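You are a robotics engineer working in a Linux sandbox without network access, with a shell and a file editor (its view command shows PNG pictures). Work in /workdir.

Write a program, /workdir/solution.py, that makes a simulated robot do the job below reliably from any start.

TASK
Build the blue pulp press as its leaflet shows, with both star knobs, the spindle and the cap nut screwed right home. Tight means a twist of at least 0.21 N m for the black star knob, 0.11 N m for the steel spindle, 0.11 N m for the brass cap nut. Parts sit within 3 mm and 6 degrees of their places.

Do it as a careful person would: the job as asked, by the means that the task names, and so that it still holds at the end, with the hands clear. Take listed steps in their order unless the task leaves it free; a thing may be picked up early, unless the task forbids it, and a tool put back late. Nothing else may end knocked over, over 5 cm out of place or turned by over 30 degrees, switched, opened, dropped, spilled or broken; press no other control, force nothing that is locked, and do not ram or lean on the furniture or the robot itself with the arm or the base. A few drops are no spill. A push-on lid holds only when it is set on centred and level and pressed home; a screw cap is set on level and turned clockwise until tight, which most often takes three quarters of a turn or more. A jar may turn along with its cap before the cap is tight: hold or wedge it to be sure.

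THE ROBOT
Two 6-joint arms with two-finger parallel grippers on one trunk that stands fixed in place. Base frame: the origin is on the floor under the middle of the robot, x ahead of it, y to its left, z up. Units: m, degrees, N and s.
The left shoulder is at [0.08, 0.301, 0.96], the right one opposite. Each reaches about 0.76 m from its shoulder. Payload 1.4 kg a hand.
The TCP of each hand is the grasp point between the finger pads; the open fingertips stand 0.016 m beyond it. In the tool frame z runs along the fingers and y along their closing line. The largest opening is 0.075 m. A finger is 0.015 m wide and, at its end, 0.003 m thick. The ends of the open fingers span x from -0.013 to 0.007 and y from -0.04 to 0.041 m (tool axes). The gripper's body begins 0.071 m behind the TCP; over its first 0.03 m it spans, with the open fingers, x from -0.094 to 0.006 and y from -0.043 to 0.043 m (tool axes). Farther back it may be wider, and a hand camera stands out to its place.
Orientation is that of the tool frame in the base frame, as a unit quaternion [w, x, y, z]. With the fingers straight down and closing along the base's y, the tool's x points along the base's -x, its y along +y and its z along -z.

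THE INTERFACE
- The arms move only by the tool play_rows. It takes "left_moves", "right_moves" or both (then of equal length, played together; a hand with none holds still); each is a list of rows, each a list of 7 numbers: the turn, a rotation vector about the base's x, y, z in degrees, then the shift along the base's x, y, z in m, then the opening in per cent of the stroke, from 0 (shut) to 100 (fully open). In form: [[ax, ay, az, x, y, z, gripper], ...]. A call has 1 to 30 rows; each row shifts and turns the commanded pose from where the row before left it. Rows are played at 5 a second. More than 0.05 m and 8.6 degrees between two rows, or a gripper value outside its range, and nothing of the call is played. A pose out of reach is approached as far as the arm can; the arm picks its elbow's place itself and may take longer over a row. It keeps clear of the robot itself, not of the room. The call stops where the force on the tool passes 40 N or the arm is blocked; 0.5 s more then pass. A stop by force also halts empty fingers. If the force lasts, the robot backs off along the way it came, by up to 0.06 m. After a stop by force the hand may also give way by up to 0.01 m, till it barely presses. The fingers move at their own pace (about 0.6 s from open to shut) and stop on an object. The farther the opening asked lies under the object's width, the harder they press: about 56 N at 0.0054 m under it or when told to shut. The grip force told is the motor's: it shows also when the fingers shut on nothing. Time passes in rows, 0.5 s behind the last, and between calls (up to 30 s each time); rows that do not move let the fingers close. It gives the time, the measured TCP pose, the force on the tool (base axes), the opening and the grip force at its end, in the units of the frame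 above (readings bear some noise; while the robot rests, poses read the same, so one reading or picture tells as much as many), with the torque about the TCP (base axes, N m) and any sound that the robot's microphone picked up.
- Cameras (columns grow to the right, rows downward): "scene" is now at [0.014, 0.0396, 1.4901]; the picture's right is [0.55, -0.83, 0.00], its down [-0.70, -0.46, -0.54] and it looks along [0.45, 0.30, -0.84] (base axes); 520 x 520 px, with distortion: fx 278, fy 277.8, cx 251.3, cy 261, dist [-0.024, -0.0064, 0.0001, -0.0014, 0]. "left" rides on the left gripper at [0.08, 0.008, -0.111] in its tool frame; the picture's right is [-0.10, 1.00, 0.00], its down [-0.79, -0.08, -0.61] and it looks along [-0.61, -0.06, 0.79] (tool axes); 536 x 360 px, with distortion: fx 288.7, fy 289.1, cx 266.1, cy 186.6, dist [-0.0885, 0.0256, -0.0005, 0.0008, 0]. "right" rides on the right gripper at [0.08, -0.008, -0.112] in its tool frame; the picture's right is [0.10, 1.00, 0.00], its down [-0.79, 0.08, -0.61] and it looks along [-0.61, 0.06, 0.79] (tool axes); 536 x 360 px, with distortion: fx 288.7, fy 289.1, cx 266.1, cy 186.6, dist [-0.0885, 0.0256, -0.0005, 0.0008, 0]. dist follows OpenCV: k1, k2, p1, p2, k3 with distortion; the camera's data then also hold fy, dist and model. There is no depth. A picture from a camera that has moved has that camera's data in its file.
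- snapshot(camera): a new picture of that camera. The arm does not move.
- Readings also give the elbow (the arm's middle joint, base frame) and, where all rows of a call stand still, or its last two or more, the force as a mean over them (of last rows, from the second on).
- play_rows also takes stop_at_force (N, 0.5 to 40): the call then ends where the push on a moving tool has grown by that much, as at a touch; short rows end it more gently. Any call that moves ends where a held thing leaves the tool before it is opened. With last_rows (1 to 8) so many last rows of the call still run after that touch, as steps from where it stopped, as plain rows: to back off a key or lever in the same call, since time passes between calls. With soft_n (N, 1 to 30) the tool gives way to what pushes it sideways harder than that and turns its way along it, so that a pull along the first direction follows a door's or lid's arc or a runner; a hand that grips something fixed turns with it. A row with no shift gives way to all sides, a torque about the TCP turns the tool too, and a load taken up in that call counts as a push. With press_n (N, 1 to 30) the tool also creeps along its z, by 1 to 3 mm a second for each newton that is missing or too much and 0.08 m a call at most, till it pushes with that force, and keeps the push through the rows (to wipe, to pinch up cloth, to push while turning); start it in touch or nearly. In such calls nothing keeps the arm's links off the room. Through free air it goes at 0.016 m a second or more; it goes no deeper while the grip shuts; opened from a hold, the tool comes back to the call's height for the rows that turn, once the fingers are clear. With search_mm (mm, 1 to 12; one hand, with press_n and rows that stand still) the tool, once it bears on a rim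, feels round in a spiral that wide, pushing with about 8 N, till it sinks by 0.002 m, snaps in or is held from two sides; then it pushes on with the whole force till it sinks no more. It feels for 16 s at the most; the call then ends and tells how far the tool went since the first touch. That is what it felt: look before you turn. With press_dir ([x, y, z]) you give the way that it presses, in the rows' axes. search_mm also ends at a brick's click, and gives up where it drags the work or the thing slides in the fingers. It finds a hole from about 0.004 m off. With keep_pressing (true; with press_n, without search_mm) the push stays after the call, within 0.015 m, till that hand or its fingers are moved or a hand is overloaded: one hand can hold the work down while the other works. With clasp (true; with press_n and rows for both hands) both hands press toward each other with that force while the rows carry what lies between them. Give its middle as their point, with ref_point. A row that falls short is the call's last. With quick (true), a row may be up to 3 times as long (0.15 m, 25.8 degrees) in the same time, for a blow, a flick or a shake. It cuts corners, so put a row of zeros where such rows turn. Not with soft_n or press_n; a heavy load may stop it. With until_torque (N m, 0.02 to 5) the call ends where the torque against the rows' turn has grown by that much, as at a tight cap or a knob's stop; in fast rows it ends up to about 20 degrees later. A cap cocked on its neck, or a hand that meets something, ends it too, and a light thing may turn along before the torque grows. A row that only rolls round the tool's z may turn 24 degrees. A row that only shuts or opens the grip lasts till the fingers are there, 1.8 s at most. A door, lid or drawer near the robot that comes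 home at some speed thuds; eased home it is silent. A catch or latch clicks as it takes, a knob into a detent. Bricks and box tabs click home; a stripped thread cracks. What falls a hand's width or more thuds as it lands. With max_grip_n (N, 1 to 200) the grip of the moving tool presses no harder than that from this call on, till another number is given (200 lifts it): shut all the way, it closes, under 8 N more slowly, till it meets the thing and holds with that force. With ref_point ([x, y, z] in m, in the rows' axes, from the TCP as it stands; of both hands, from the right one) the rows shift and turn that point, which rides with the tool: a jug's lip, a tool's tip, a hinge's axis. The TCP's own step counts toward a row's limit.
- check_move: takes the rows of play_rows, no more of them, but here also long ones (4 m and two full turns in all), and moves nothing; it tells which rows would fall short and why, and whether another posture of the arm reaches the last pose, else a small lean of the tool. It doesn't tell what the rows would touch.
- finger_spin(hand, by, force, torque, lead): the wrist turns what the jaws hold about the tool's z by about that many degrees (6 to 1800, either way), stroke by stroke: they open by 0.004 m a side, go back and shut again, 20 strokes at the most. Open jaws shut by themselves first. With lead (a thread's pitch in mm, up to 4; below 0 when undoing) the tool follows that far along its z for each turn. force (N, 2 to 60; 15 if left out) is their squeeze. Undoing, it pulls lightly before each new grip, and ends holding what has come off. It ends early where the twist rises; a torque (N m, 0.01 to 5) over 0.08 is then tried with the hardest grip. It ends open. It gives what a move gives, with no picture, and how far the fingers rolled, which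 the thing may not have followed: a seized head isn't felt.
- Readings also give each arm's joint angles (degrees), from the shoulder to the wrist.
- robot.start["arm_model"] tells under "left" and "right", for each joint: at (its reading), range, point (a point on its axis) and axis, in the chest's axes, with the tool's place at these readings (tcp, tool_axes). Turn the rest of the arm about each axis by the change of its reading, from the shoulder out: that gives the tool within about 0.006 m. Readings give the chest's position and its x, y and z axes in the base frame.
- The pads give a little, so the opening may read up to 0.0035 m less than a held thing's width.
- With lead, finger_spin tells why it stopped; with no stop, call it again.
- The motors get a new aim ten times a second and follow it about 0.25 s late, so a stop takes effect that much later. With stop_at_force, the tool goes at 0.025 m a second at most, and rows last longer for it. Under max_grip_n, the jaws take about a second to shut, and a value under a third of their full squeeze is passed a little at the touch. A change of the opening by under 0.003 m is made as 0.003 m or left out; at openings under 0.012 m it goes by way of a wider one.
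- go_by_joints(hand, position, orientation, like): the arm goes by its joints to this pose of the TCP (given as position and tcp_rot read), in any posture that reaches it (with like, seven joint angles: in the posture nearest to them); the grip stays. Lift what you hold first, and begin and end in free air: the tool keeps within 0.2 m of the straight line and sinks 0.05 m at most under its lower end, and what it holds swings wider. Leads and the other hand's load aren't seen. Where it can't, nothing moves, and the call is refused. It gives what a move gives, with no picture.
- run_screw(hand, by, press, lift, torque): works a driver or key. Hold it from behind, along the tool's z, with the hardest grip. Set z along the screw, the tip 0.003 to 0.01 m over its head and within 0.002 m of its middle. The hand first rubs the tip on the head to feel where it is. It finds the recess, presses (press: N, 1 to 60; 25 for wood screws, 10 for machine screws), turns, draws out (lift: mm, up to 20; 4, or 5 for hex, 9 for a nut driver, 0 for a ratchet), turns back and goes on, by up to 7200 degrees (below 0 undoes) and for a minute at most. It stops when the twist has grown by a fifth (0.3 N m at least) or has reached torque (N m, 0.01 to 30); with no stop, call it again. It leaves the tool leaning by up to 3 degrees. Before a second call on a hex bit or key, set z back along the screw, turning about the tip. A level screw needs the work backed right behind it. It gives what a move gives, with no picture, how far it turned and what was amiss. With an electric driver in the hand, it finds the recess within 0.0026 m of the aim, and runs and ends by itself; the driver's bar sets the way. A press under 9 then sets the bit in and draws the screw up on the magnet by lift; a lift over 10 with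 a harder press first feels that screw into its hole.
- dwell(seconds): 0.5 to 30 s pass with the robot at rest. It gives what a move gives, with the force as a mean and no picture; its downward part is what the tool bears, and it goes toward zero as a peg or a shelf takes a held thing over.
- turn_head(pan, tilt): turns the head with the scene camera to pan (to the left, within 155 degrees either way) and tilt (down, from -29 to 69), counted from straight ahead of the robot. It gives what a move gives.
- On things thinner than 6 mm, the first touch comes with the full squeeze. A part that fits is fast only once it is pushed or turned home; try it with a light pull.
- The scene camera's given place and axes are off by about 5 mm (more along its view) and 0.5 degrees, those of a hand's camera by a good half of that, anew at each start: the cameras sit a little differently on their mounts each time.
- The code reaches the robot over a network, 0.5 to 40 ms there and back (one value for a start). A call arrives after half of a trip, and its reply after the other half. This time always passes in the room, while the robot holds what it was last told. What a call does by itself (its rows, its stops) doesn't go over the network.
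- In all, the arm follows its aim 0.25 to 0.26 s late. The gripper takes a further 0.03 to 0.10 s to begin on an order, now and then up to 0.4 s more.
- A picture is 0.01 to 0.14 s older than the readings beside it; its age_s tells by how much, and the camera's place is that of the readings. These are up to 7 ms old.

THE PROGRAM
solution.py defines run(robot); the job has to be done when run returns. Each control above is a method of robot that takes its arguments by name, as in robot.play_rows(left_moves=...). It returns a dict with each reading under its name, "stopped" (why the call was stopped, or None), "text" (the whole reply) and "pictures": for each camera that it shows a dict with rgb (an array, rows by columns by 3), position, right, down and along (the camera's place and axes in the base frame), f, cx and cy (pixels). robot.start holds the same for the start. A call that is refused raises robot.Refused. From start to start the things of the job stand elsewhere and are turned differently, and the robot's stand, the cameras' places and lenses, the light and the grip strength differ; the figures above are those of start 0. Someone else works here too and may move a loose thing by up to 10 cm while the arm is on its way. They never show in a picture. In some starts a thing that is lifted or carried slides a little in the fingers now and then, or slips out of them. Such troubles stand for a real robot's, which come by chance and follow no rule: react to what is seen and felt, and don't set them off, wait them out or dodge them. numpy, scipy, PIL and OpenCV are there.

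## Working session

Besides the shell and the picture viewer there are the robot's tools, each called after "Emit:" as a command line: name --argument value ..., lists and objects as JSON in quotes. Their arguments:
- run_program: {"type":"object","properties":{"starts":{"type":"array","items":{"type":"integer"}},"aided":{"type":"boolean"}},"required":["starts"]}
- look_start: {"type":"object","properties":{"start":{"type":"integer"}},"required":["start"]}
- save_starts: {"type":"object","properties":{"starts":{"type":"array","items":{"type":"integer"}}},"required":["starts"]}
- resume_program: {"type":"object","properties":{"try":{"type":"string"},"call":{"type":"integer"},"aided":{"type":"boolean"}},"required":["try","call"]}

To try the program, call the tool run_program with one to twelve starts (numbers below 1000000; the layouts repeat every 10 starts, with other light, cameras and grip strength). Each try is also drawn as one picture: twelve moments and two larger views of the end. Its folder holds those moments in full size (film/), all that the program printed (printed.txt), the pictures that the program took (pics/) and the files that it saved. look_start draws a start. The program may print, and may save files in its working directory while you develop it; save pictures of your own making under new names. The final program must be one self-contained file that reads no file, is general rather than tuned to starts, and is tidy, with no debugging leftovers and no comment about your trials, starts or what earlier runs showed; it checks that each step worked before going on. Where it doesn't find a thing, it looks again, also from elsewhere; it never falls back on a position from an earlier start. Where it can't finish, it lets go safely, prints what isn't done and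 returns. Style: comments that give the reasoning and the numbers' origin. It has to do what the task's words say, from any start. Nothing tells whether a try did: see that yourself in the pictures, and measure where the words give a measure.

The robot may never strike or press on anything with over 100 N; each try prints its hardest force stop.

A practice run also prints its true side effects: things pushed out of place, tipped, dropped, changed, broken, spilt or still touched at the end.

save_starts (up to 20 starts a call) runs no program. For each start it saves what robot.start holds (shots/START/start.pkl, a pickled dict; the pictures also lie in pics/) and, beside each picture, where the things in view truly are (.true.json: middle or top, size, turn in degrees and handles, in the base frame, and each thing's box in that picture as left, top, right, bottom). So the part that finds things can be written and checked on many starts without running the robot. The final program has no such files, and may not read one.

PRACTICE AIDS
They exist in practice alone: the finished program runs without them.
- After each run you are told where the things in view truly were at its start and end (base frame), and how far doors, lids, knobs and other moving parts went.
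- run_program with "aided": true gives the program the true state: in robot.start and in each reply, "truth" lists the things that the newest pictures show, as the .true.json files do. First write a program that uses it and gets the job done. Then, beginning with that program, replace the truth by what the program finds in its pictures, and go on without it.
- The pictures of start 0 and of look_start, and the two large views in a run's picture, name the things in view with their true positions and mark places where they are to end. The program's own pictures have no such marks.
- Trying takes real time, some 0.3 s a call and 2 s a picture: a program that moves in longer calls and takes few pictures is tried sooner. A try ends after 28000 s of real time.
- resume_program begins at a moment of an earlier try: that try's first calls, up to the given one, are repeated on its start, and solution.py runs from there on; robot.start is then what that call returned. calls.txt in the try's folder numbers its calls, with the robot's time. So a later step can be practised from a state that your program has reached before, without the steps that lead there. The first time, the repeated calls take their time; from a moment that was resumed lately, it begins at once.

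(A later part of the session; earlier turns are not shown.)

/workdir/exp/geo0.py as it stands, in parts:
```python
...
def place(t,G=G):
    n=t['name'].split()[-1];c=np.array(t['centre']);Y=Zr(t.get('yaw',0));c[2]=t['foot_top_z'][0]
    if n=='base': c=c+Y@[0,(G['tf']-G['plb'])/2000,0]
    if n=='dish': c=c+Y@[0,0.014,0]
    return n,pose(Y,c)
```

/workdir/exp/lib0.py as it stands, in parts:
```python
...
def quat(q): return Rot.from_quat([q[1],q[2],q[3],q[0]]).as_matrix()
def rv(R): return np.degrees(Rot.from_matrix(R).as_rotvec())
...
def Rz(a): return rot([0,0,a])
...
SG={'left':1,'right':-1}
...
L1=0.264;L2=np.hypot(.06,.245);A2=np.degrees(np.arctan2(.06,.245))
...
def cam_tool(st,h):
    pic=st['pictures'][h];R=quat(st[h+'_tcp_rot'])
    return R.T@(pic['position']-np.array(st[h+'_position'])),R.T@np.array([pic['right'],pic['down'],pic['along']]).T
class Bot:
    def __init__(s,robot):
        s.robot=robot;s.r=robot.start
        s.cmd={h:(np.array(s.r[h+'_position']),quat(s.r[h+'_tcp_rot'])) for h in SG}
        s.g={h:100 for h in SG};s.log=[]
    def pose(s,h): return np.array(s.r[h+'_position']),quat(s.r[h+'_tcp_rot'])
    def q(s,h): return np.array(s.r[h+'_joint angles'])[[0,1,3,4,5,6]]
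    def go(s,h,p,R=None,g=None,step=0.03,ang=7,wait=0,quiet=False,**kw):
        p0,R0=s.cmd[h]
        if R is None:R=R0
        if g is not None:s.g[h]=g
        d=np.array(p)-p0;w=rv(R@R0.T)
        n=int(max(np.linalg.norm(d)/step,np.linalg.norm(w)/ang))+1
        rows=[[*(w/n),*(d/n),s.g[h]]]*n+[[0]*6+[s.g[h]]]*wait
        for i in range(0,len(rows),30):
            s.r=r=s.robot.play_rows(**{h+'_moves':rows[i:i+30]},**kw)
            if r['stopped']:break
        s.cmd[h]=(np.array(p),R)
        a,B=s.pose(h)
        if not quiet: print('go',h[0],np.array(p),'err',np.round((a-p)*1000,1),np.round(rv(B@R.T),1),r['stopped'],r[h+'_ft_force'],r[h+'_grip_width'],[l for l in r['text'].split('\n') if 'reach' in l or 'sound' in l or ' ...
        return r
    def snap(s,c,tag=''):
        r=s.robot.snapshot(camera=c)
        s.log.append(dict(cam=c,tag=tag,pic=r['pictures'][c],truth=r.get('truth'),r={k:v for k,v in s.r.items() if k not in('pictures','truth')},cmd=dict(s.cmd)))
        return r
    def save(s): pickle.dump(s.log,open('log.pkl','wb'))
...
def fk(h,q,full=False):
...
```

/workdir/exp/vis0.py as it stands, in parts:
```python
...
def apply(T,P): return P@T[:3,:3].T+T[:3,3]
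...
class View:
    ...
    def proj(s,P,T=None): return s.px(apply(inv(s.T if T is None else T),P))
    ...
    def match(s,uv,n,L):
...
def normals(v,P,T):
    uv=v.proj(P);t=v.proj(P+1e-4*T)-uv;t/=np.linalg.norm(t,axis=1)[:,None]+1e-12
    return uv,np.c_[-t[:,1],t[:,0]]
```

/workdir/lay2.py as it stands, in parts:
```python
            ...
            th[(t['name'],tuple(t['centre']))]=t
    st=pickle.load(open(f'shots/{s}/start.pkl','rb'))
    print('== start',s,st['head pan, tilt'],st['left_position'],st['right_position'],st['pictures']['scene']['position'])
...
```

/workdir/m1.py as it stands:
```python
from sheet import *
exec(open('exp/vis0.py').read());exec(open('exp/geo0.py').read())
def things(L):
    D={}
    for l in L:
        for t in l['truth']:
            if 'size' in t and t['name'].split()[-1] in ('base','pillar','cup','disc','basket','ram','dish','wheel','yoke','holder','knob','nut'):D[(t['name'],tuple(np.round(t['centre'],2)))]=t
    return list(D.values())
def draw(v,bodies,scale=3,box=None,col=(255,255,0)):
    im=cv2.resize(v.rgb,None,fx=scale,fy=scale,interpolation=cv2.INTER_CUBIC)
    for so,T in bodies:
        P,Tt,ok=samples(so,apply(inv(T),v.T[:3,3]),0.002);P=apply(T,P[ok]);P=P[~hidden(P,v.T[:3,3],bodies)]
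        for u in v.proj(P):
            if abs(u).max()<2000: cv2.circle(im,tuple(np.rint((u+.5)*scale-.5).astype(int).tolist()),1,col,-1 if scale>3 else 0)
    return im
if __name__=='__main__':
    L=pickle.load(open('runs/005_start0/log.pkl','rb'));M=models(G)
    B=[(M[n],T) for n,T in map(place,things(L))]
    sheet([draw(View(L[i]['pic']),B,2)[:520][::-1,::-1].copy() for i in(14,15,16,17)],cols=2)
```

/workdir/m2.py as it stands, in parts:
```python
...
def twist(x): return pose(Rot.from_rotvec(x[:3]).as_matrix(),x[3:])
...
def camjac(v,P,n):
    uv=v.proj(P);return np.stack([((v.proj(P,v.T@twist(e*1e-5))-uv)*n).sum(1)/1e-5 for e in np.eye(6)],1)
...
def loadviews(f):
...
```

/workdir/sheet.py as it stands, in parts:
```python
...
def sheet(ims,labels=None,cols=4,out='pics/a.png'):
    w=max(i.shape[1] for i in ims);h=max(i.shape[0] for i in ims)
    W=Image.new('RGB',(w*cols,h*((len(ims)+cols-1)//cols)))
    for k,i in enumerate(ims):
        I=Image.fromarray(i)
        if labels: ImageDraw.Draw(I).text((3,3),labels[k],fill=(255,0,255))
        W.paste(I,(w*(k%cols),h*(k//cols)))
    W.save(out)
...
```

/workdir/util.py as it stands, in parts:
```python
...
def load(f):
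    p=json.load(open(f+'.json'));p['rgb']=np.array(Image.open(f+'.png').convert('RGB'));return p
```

View /workdir/pics/a.png

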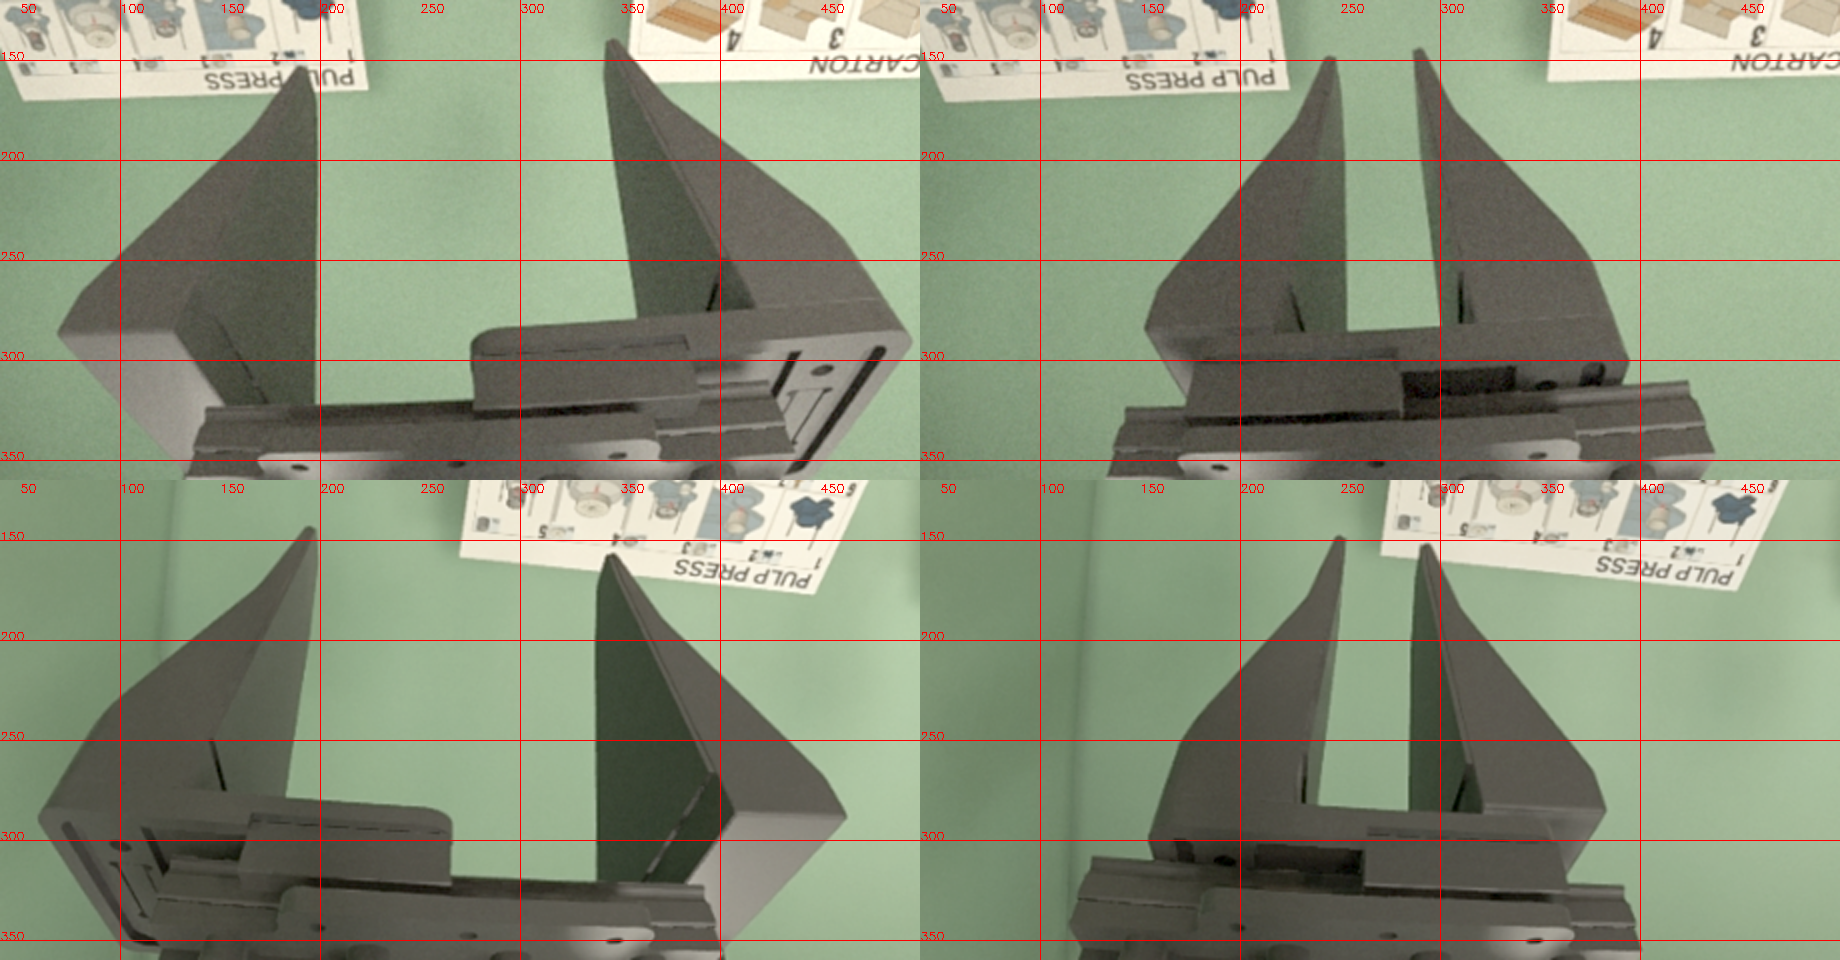

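```bash
cd /workdir; cat > m5.py <<'E'
from m2 import *
from scipy.optimize import least_squares
exec(open('exp/lib0.py').read().split('class Bot')[0])
np.set_printoptions(precision=1)
obs=[]
def add(key,h,pic,r):
    v=View(pic);v.T=inv(pose(quat(r[h+'_tcp_rot']),r[h+'_position']))@v.T;v.w=r[h+'_grip_width'];v.h=h;v.key=key;obs.append(v)
L=pickle.load(open('runs/007_start4/log.pkl','rb'))
for l in L: add((4,l['cam']),l['cam'],l['pic'],l['r'])
for s in range(20):
    st=pickle.load(open(f'shots/{s}/start.pkl','rb'))
    for h in SG: add((s,h),h,st['pictures'][h],st)
NOM={}
for h in SG:
    Ts=[v.T for v in obs if v.h==h];NOM[h]=pose(Rot.from_matrix([T[:3,:3] for T in Ts]).mean().as_matrix(),np.mean([T[:3,3] for T in Ts],0));print(h,NOM[h][:3,3]*1000,np.std([T[:3,3] for T in Ts],0)*1000,np.std([rv(T[:3,:3]@NOM[h][:3,:3].T) for T in Ts],0)*10)
for v in obs:v.T=NOM[v.h].copy()
A0=[(198,322),(198,172),(193,154),(189,153),(165,186),(81,265),(68,285)];A1=[(254,325),(251,168),(247,149),(243,148),(227,181),(159,263),(152,284)]
B0=[(358,278),(342,158),(344,140),(348,139),(375,170),(455,228),(496,290)];B1=[(300,282),(288,165),(287,145),(291,144),(308,177),(374,246),(394,302)]
def tri(a,b,sg):
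    f=lambda x:np.r_[obs[0].proj(x+[0,sg*.0375,0])-a,obs[3].proj(x+[0,sg*.0095,0])-b]
    return least_squares(f,np.zeros(3)).x
F=np.array([[tri(a,b,-1) for a,b in zip(A0,A1)],[tri(a,b,1) for a,b in zip(B0,B1)]]);print(F*1000)
keys=sorted({v.key for v in obs});mount={k:np.zeros(6) for k in keys}
def pts(F,v):
    P=[];T=[]
    for f,sg in zip(F,(-1,1)):
        f=(f+[0,sg*v.w/2,0])*[1,SG[v.h],1]
        for i,n in enumerate([16,4,2,6,12,4]):
            t=(np.arange(n)[:,None]+.5)/n*.8+.1
            if i==0:t=t*.65+.35
            P.append(f[i]+t*(f[i+1]-f[i]));T.append(np.tile((f[i+1]-f[i])/np.linalg.norm(f[i+1]-f[i]),(n,1)))
    return np.concatenate(P),np.concatenate(T)
for Lr in[16,16,12,12,8,8,5,5,3,3,3,3,2,2]:
    n0=F.size;H=np.eye(n0+6*len(keys));H[:n0,:n0]*=3e4;b=np.zeros(len(H));sc=[]
    for k,key in enumerate(keys):
        i=n0+6*k+np.arange(6);pr=np.array([1/.005**2]*3+[1/.002**2]*3)*2;H[i,i]=pr;b[i]=-pr*mount[key]
    for v in obs:
        if v.w<0.01:continue
        v.T=NOM[v.h]@twist(mount[v.key]);P,T=pts(F,v);uv,n=normals(v,P,T);d,w=v.match(uv,n,Lr);w=w/(1+(d/(Lr/3))**2);sc.append(np.median(abs(d)))
        J=np.zeros((len(d),len(H)));J[:,n0+6*keys.index(v.key):][:,:6]=camjac(v,P,n)
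        if Lr<10:
          for j,e in enumerate(np.eye(n0)):J[:,j]=((v.proj(pts(F+1e-5*e.reshape(F.shape),v)[0])-uv)*n).sum(1)/1e-5
        H+=J.T@(J*w[:,None]);b+=J.T@(w*d)
    x=np.linalg.solve(H,b);F+=x[:n0].reshape(F.shape)
    for k,key in enumerate(keys):mount[key]+=x[n0+6*k:][:6]
print(F*1000);print(np.round(sc,2).tolist());Mo=np.array(list(mount.values()))*([57.3]*3+[1000]*3);np.set_printoptions(precision=2);print(Mo.mean(0),Mo.std(0))
for k in[(0,'left'),(5,'right')]:print(k,mount[k]*([57.3]*3+[1000]*3))
pickle.dump((F,NOM),open('F.pkl','wb'))
E
python3 m5.py
```

```text
left [  80.2    7.7 -111.5] [0.2 0.2 0.2] [0.7 0.7 0.4]
right [  79.9   -8.2 -110.8] [0.5 0.5 0.2] [0.7 0.5 0.6]
[[[-55.7  -2.1 -42.7]
  [ -2.    1.4  12.1]
  [  7.5   0.4  15. ]
  [  8.2  -1.5  15.1]
  [  7.7  -6.9 -11.3]
  [  8.1 -24.9 -53.7]
  [  9.4 -24.1 -62.4]]

 [[-42.1   2.8 -30.2]
  [ -2.6   1.5  14. ]
  [  8.9   1.6  13.4]
  [  9.1   3.6  13.6]
  [  8.6   8.8 -13.6]
  [  4.1  27.1 -46.8]
  [  6.8  25.5 -70.6]]]
[[[-56.5  -2.  -41.9]
  [ -6.6   0.6  13.9]
  [  4.7  -0.   16.3]
  [  6.1  -2.2  15.7]
  [  6.1  -7.1 -11.6]
  [  5.9 -24.8 -53.4]
  [  6.  -24.7 -62.9]]

 [[-43.7   1.4 -28.9]
  [ -6.9   0.2  14.9]
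  [  4.5   0.6  17.1]
  [  5.8   2.9  16.5]
  [  6.2   7.6 -11.7]
  [  5.5  24.  -49.2]
  [  3.2  25.6 -70.7]]]
[0.09, 0.08, 0.14, 0.14, 0.07, 0.09, 0.09, 0.09, 0.11, 0.08, 0.14, 0.18, 0.23, 0.11, 0.13, 0.18, 0.15, 0.2, 0.1, 0.11, 0.12, 0.16, 0.11, 0.13, 0.16, 0.16, 0.18, 0.18, 0.14, 0.16, 0.15, 0.18, 0.88, 0.12, 0.11, 0.19, 0.1, 0.16, 0.14, 0.15, 0.1, 0.21, 0.21, 0.21, 0.16, 0.17, 0.17, 0.12, 0.18, 0.11]
[ 0.    0.05 -0.01  0.74  0.    0.01] [0.1  0.12 0.15 1.66 1.43 3.87]
(0, 'left') [-0.06  0.1   0.04  1.99  1.06  1.34]
(5, 'right') [-0.02  0.05 -0.13  0.59  0.14 -3.27]
```

```bash
cd /workdir
cat > m6.py <<'E'
from m2 import *
exec(open('exp/lib0.py').read().split('class Bot')[0]);exec('def fk'+open('exp/lib0.py').read().split('def fk')[1])
def spheres(h,q,w=0.075):
    p,R=fk(h,q);s=SG[h];S=[]
    for x,y,z,r in[(88,8*s,-121,18),(55,5*s,-123,7),(25,3*s,-125,7),(-44,0,-105,30),(-44,0,-135,30),(-44,0,-166,34),(-82,0,-95,16)]+[(x,y,-78,12) for x in(-4,-44,-84) for y in(-33,0,33)]:S.append([*(p+R@[x,y,z]/1000),r/1000])
    a=np.radians(q);e,n,u=Rz(-s*q[0]).T;d=lambda t:e*np.sin(t)+u*np.cos(t)
    p2=np.array([.06,.3*s,.96])+.02*e;p3=p2+L1*d(a[1]);p4=p3+L2*d(a[1]+a[2]-np.radians(A2));pit=a[1]+a[2]+a[3];W=p4+0.074*d(pit)
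    S+=[[*(W-0.045*d(pit+np.pi/2)),.034],[*p4,.042],[*p3,0.045]]
    k=p3-0.06*d(a[1]+a[2]+np.pi/2)
    S+=[[*(p4+(k-p4)*t),.033] for t in(.2,.4,.6,.8,1)]
    return np.array(S)
def show(v,S,sc,shift=(0,0)):
    im=cv2.resize((255*(v.rgb/255.)**.7).astype(np.uint8),None,fx=sc,fy=sc,interpolation=cv2.INTER_CUBIC)
    for s in S:
        C=apply(inv(v.T),s[:3])
        if C[2]>.05:cv2.circle(im,tuple(((v.px(C)+shift)*sc).astype(int).tolist()),int(s[3]/C[2]*v.f[0]*sc),(255,255,0),1)
    return im
L=pickle.load(open('runs/006_start1/log.pkl','rb'));Q=lambda r,h:np.array(r[h+'_joint angles'])[[0,1,3,4,5,6]]
ims=[show(View(L[i]['pic']),spheres('right',Q(L[i]['r'],'right')),2.5)[300:750,480:1000][::-1,::-1].copy() for i in(1,2,3)]
for s,h,b in[(1,'right',(230,620)),(5,'right',(230,620)),(0,'left',(170,60))]:
    st=pickle.load(open(f'shots/{s}/start.pkl','rb'));ims.append(show(View(st['pictures']['scene']),spheres(h,Q(st,h)),2.3)[b[0]:b[0]+450,b[1]:b[1]+520].copy())
sheet(ims,cols=3)
p=load('shots/4/pics/000_scene')
for z in(0.88,0.9,0.915):print(z,onz(p,[(16,351),(463,334),(492,462),(3,490)],z).ravel())
v=View(L[0]['pic']);print(v.onz([(536-323,360-205),(536-323,360-230)],0.9),v.onz([(536-323,360-230)],0.86))
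E
python3 m6.py
```

```text
0.88 [ 0.1622  0.4576  0.88    0.1493 -0.444   0.88   -0.0736 -0.4155  0.88   -0.0699  0.4147  0.88  ]
0.9 [ 0.1575  0.4423  0.9     0.145  -0.4294  0.9    -0.0705 -0.4019  0.9    -0.0669  0.4009  0.9   ]
0.915 [ 0.154   0.4309  0.915   0.1418 -0.4184  0.915  -0.0682 -0.3916  0.915  -0.0647  0.3905  0.915 ]
[[ 0.1934 -0.2755  0.9   ]
 [ 0.2314 -0.1058  0.9   ]] [[ 0.2009 -0.2523  0.86  ]]
```

View /workdir/pics/a.png

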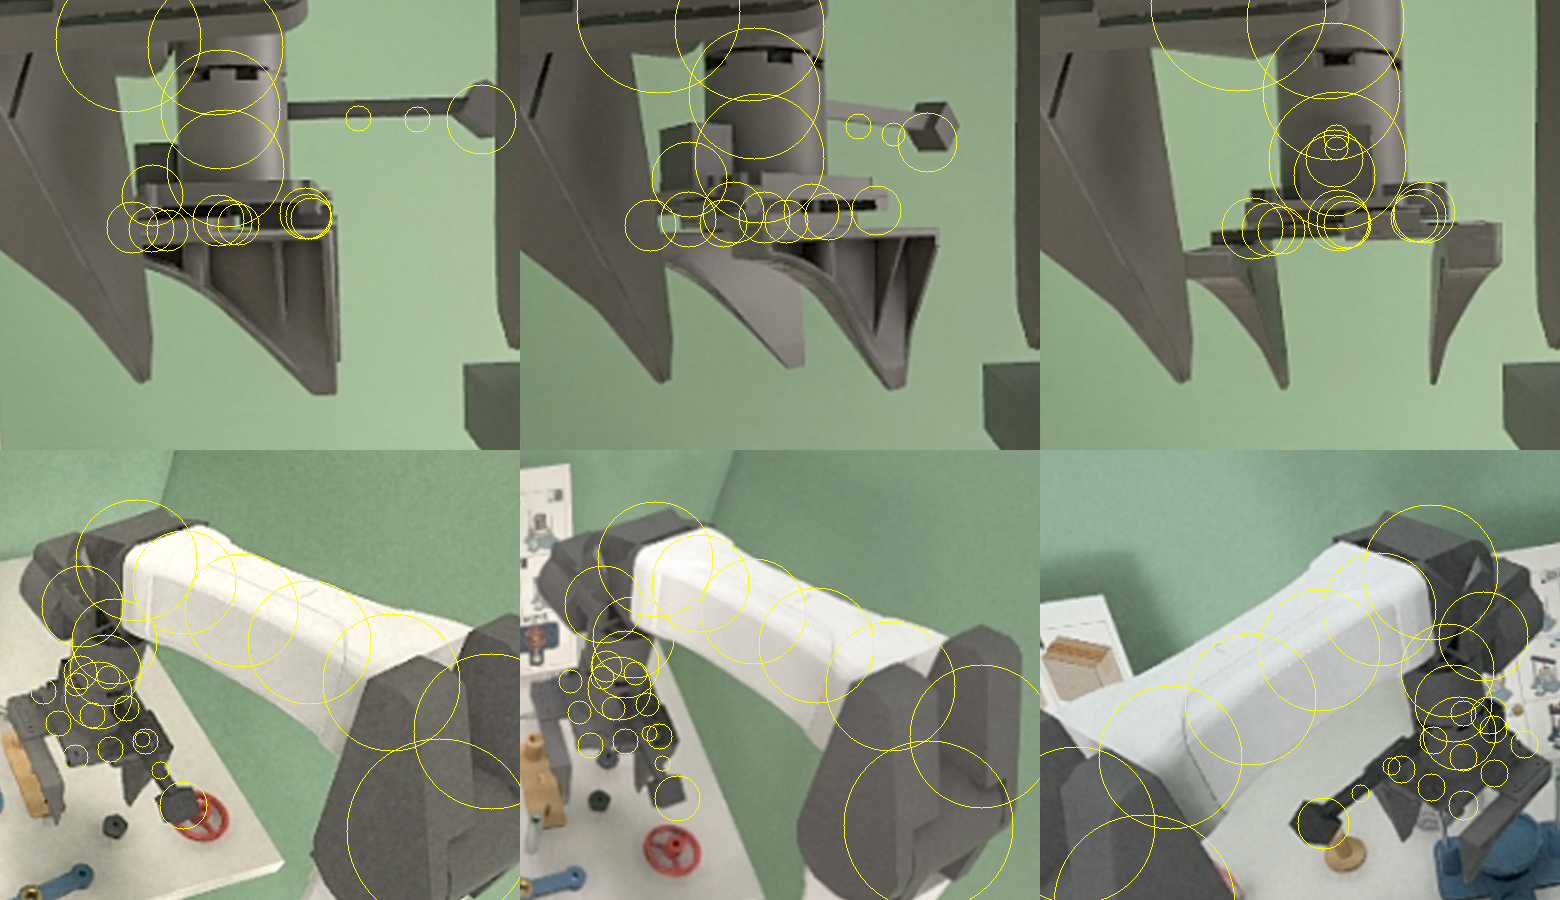

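```bash
cd /workdir
cat > m7.py <<'E'
from m2 import *
V=loadviews('runs/005_start0/log.pkl')[:20]+loadviews('runs/005_start5/log.pkl')
G=pickle.load(open('G.pkl','rb'));G.update(plw=98,plb=54,plf=54,plh=11.5,plr=18,tw=31,tf=113,ry=75,rodr=3.9,cro=24.5,crz=15,cri=22.4)
for v,T in zip(V,pickle.load(open('cams2.pkl','rb'))):v.T=T
def rect(v,o,ex,ey,hx=50,hy=40,s=5):
    X,Y=np.meshgrid(np.arange(-hx*s,hx*s)/s,np.arange(hy*s,-hy*s,-1)/s)
    uv=v.proj(o+(X[...,None]*ex+Y[...,None]*ey)/1000).astype(np.float32)
    im=cv2.remap((255*(v.rgb/255.)**.75).astype(np.uint8),uv[...,0],uv[...,1],cv2.INTER_CUBIC)
    for x in range(-hx//10*10,hx,10):
        for y in range(-hy//10*10,hy+1,10):cv2.circle(im,((x+hx)*s,(hy-y)*s),3 if x==y==0 else 1,(255,0,0),-1)
    return im
def get(v,n,k=0): return [t for t in v.th if t['name'].endswith(n)][k]
def side(v,c):
    d=c-v.T[:3,3];d[2]=0;d/=np.linalg.norm(d);return rect(v,c,np.cross(d,[0,0,1]),np.array([0,0,1.]),25,20,10)
ims=[]
for i,s,y in((17,[0.571,0.36,0.7545],88),(40,[0.63,-0.213,0.7545],-85)):
    v=V[i];a=Zr(y)[:,0];b=np.cross(a,np.array(s)-v.T[:3,3]);ims.append(rect(v,np.array(s),a,b/np.linalg.norm(b)))
n,T=place(get(V[0],'dish'))
ims.append(rect(V[5],T[:3,3]+[0,0,.004],T[:3,0],T[:3,1]))
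ims.append(rect(V[16],apply(T,np.array([0,-.04,.008])),T[:3,0],T[:3,1]))
t=get(V[33],'knob');print(t);ims.append(rect(V[33],np.array(t['centre'])+[0,0,.0105],*Zr(t['yaw']).T[:2],25,20,10))
ims.append(side(V[44],np.array([0.538,-0.375,0.75])))
ims.append(side(V[36],np.array([0.458,-0.258,0.75])))
n,T=place(get(V[0],'base'),G);ims.append(rect(V[18],apply(T,np.array([0,-.04,.06])),T[:3,0],T[:3,1]))
ims.append(side(V[24],apply(place(get(V[24],'base'),G)[1],np.array([.075,0,.166]))))
ims.append(side(V[2],np.array([.15,.497,.755])))
ims.append(side(V[32],np.array([.369,-.343,.755])))
n,T=place(get(V[46],'holder'));ims.append(rect(V[46],apply(T,np.array([0,-.03,.008])),T[:3,1],-T[:3,0]))
sheet(ims,cols=4)
E
python3 m7.py
```

```text
{'name': 'black star knob', 'centre': [0.458, -0.258, 0.75], 'size': [0.033, 0.033, 0.021], 'yaw': 3.0, 'tilt': 0, 'foot_top_z': [0.74, 0.761]}
```

View /workdir/pics/a.png

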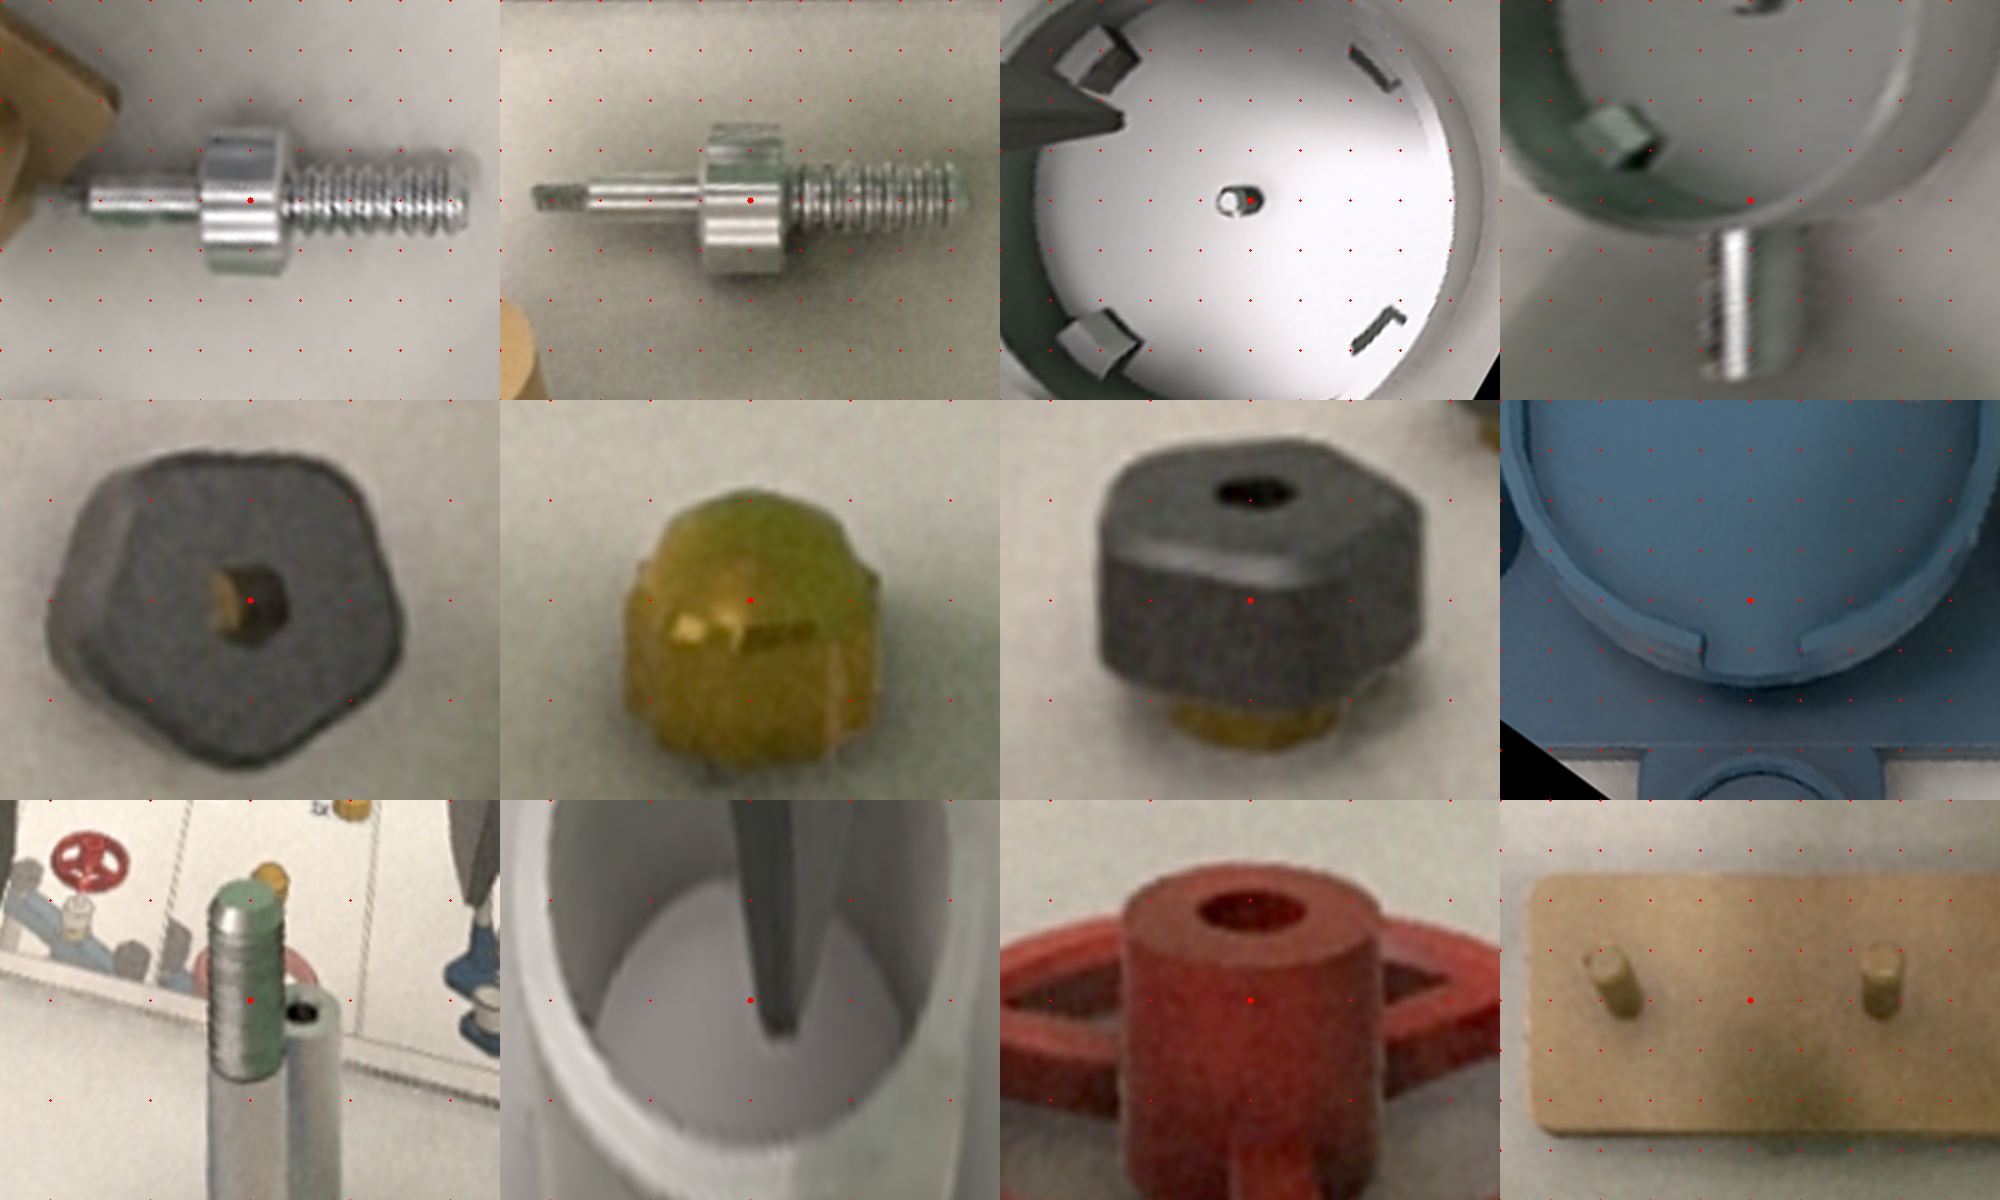

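```bash
cd /workdir && ls -la . exp runs
```

```text
.:
total 116
drwxr-xr-x  7 agent agent 4096 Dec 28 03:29 .
drwxr-xr-x 22 root  root  4096 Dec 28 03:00 ..
-rw-r--r--  1 agent agent  832 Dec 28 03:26 F.pkl
-rw-r--r--  1 agent agent 1473 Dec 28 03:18 G.pkl
-rw-r--r--  1 agent agent 7802 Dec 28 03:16 cams.pkl
-rw-r--r--  1 agent agent 7802 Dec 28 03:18 cams2.pkl
drwxr-xr-x  2 agent agent 4096 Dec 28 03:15 exp
-rw-r--r--  1 agent agent 1529 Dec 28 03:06 kin.py
-rw-r--r--  1 agent agent  838 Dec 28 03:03 lay.py
-rw-r--r--  1 agent agent  540 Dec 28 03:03 lay2.py
-rw-r--r--  1 agent agent 1047 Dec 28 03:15 m1.py
-rw-r--r--  1 agent agent 2518 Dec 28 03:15 m2.py
-rw-r--r--  1 agent agent 2018 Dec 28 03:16 m3.py
-rw-r--r--  1 agent agent 1857 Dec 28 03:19 m4.py
-rw-r--r--  1 agent agent 2945 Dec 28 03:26 m5.py
-rw-r--r--  1 agent agent 1841 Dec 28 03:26 m6.py
-rw-r--r--  1 agent agent 1917 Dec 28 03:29 m7.py
drwxr-xr-x  2 agent agent 4096 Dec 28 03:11 pics
-rw-r--r--  1 agent agent  788 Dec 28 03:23 plot.py
drwxr-xr-x 10 agent agent 4096 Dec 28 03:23 runs
-rw-r--r--  1 agent agent  715 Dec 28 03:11 sheet.py
drwxr-xr-x 22 agent agent 4096 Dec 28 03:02 shots
-rw-r--r--  1 agent agent 6687 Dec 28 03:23 solution.py
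drwxr-xr-x  3 agent agent 4096 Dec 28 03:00 start0
-rw-r--r--  1 agent agent  768 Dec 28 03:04 util.py

exp:
total 28
drwxr-xr-x 2 agent agent 4096 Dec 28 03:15 .
drwxr-xr-x 7 agent agent 4096 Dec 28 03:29 ..
-rw-r--r-- 1 agent agent 2401 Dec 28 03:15 geo0.py
-rw-r--r-- 1 agent agent 6206 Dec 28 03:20 lib0.py
-rw-r--r-- 1 agent agent 6379 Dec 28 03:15 vis0.py

runs:
total 40
drwxr-xr-x 10 agent agent 4096 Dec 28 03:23 .
drwxr-xr-x  7 agent agent 4096 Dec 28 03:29 ..
drwxr-xr-x  3 agent agent 4096 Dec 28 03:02 002_start1
drwxr-xr-x  4 agent agent 4096 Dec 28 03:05 003_start4
drwxr-xr-x  4 agent agent 4096 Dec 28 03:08 004_start0
drwxr-xr-x  4 agent agent 4096 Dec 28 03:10 005_start0
drwxr-xr-x  4 agent agent 4096 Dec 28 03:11 005_start5
drwxr-xr-x  4 agent agent 4096 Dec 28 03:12 006_start1
drwxr-xr-x  4 agent agent 4096 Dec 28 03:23 007_start4
drwxr-xr-x  4 agent agent 4096 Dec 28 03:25 008_start4
```

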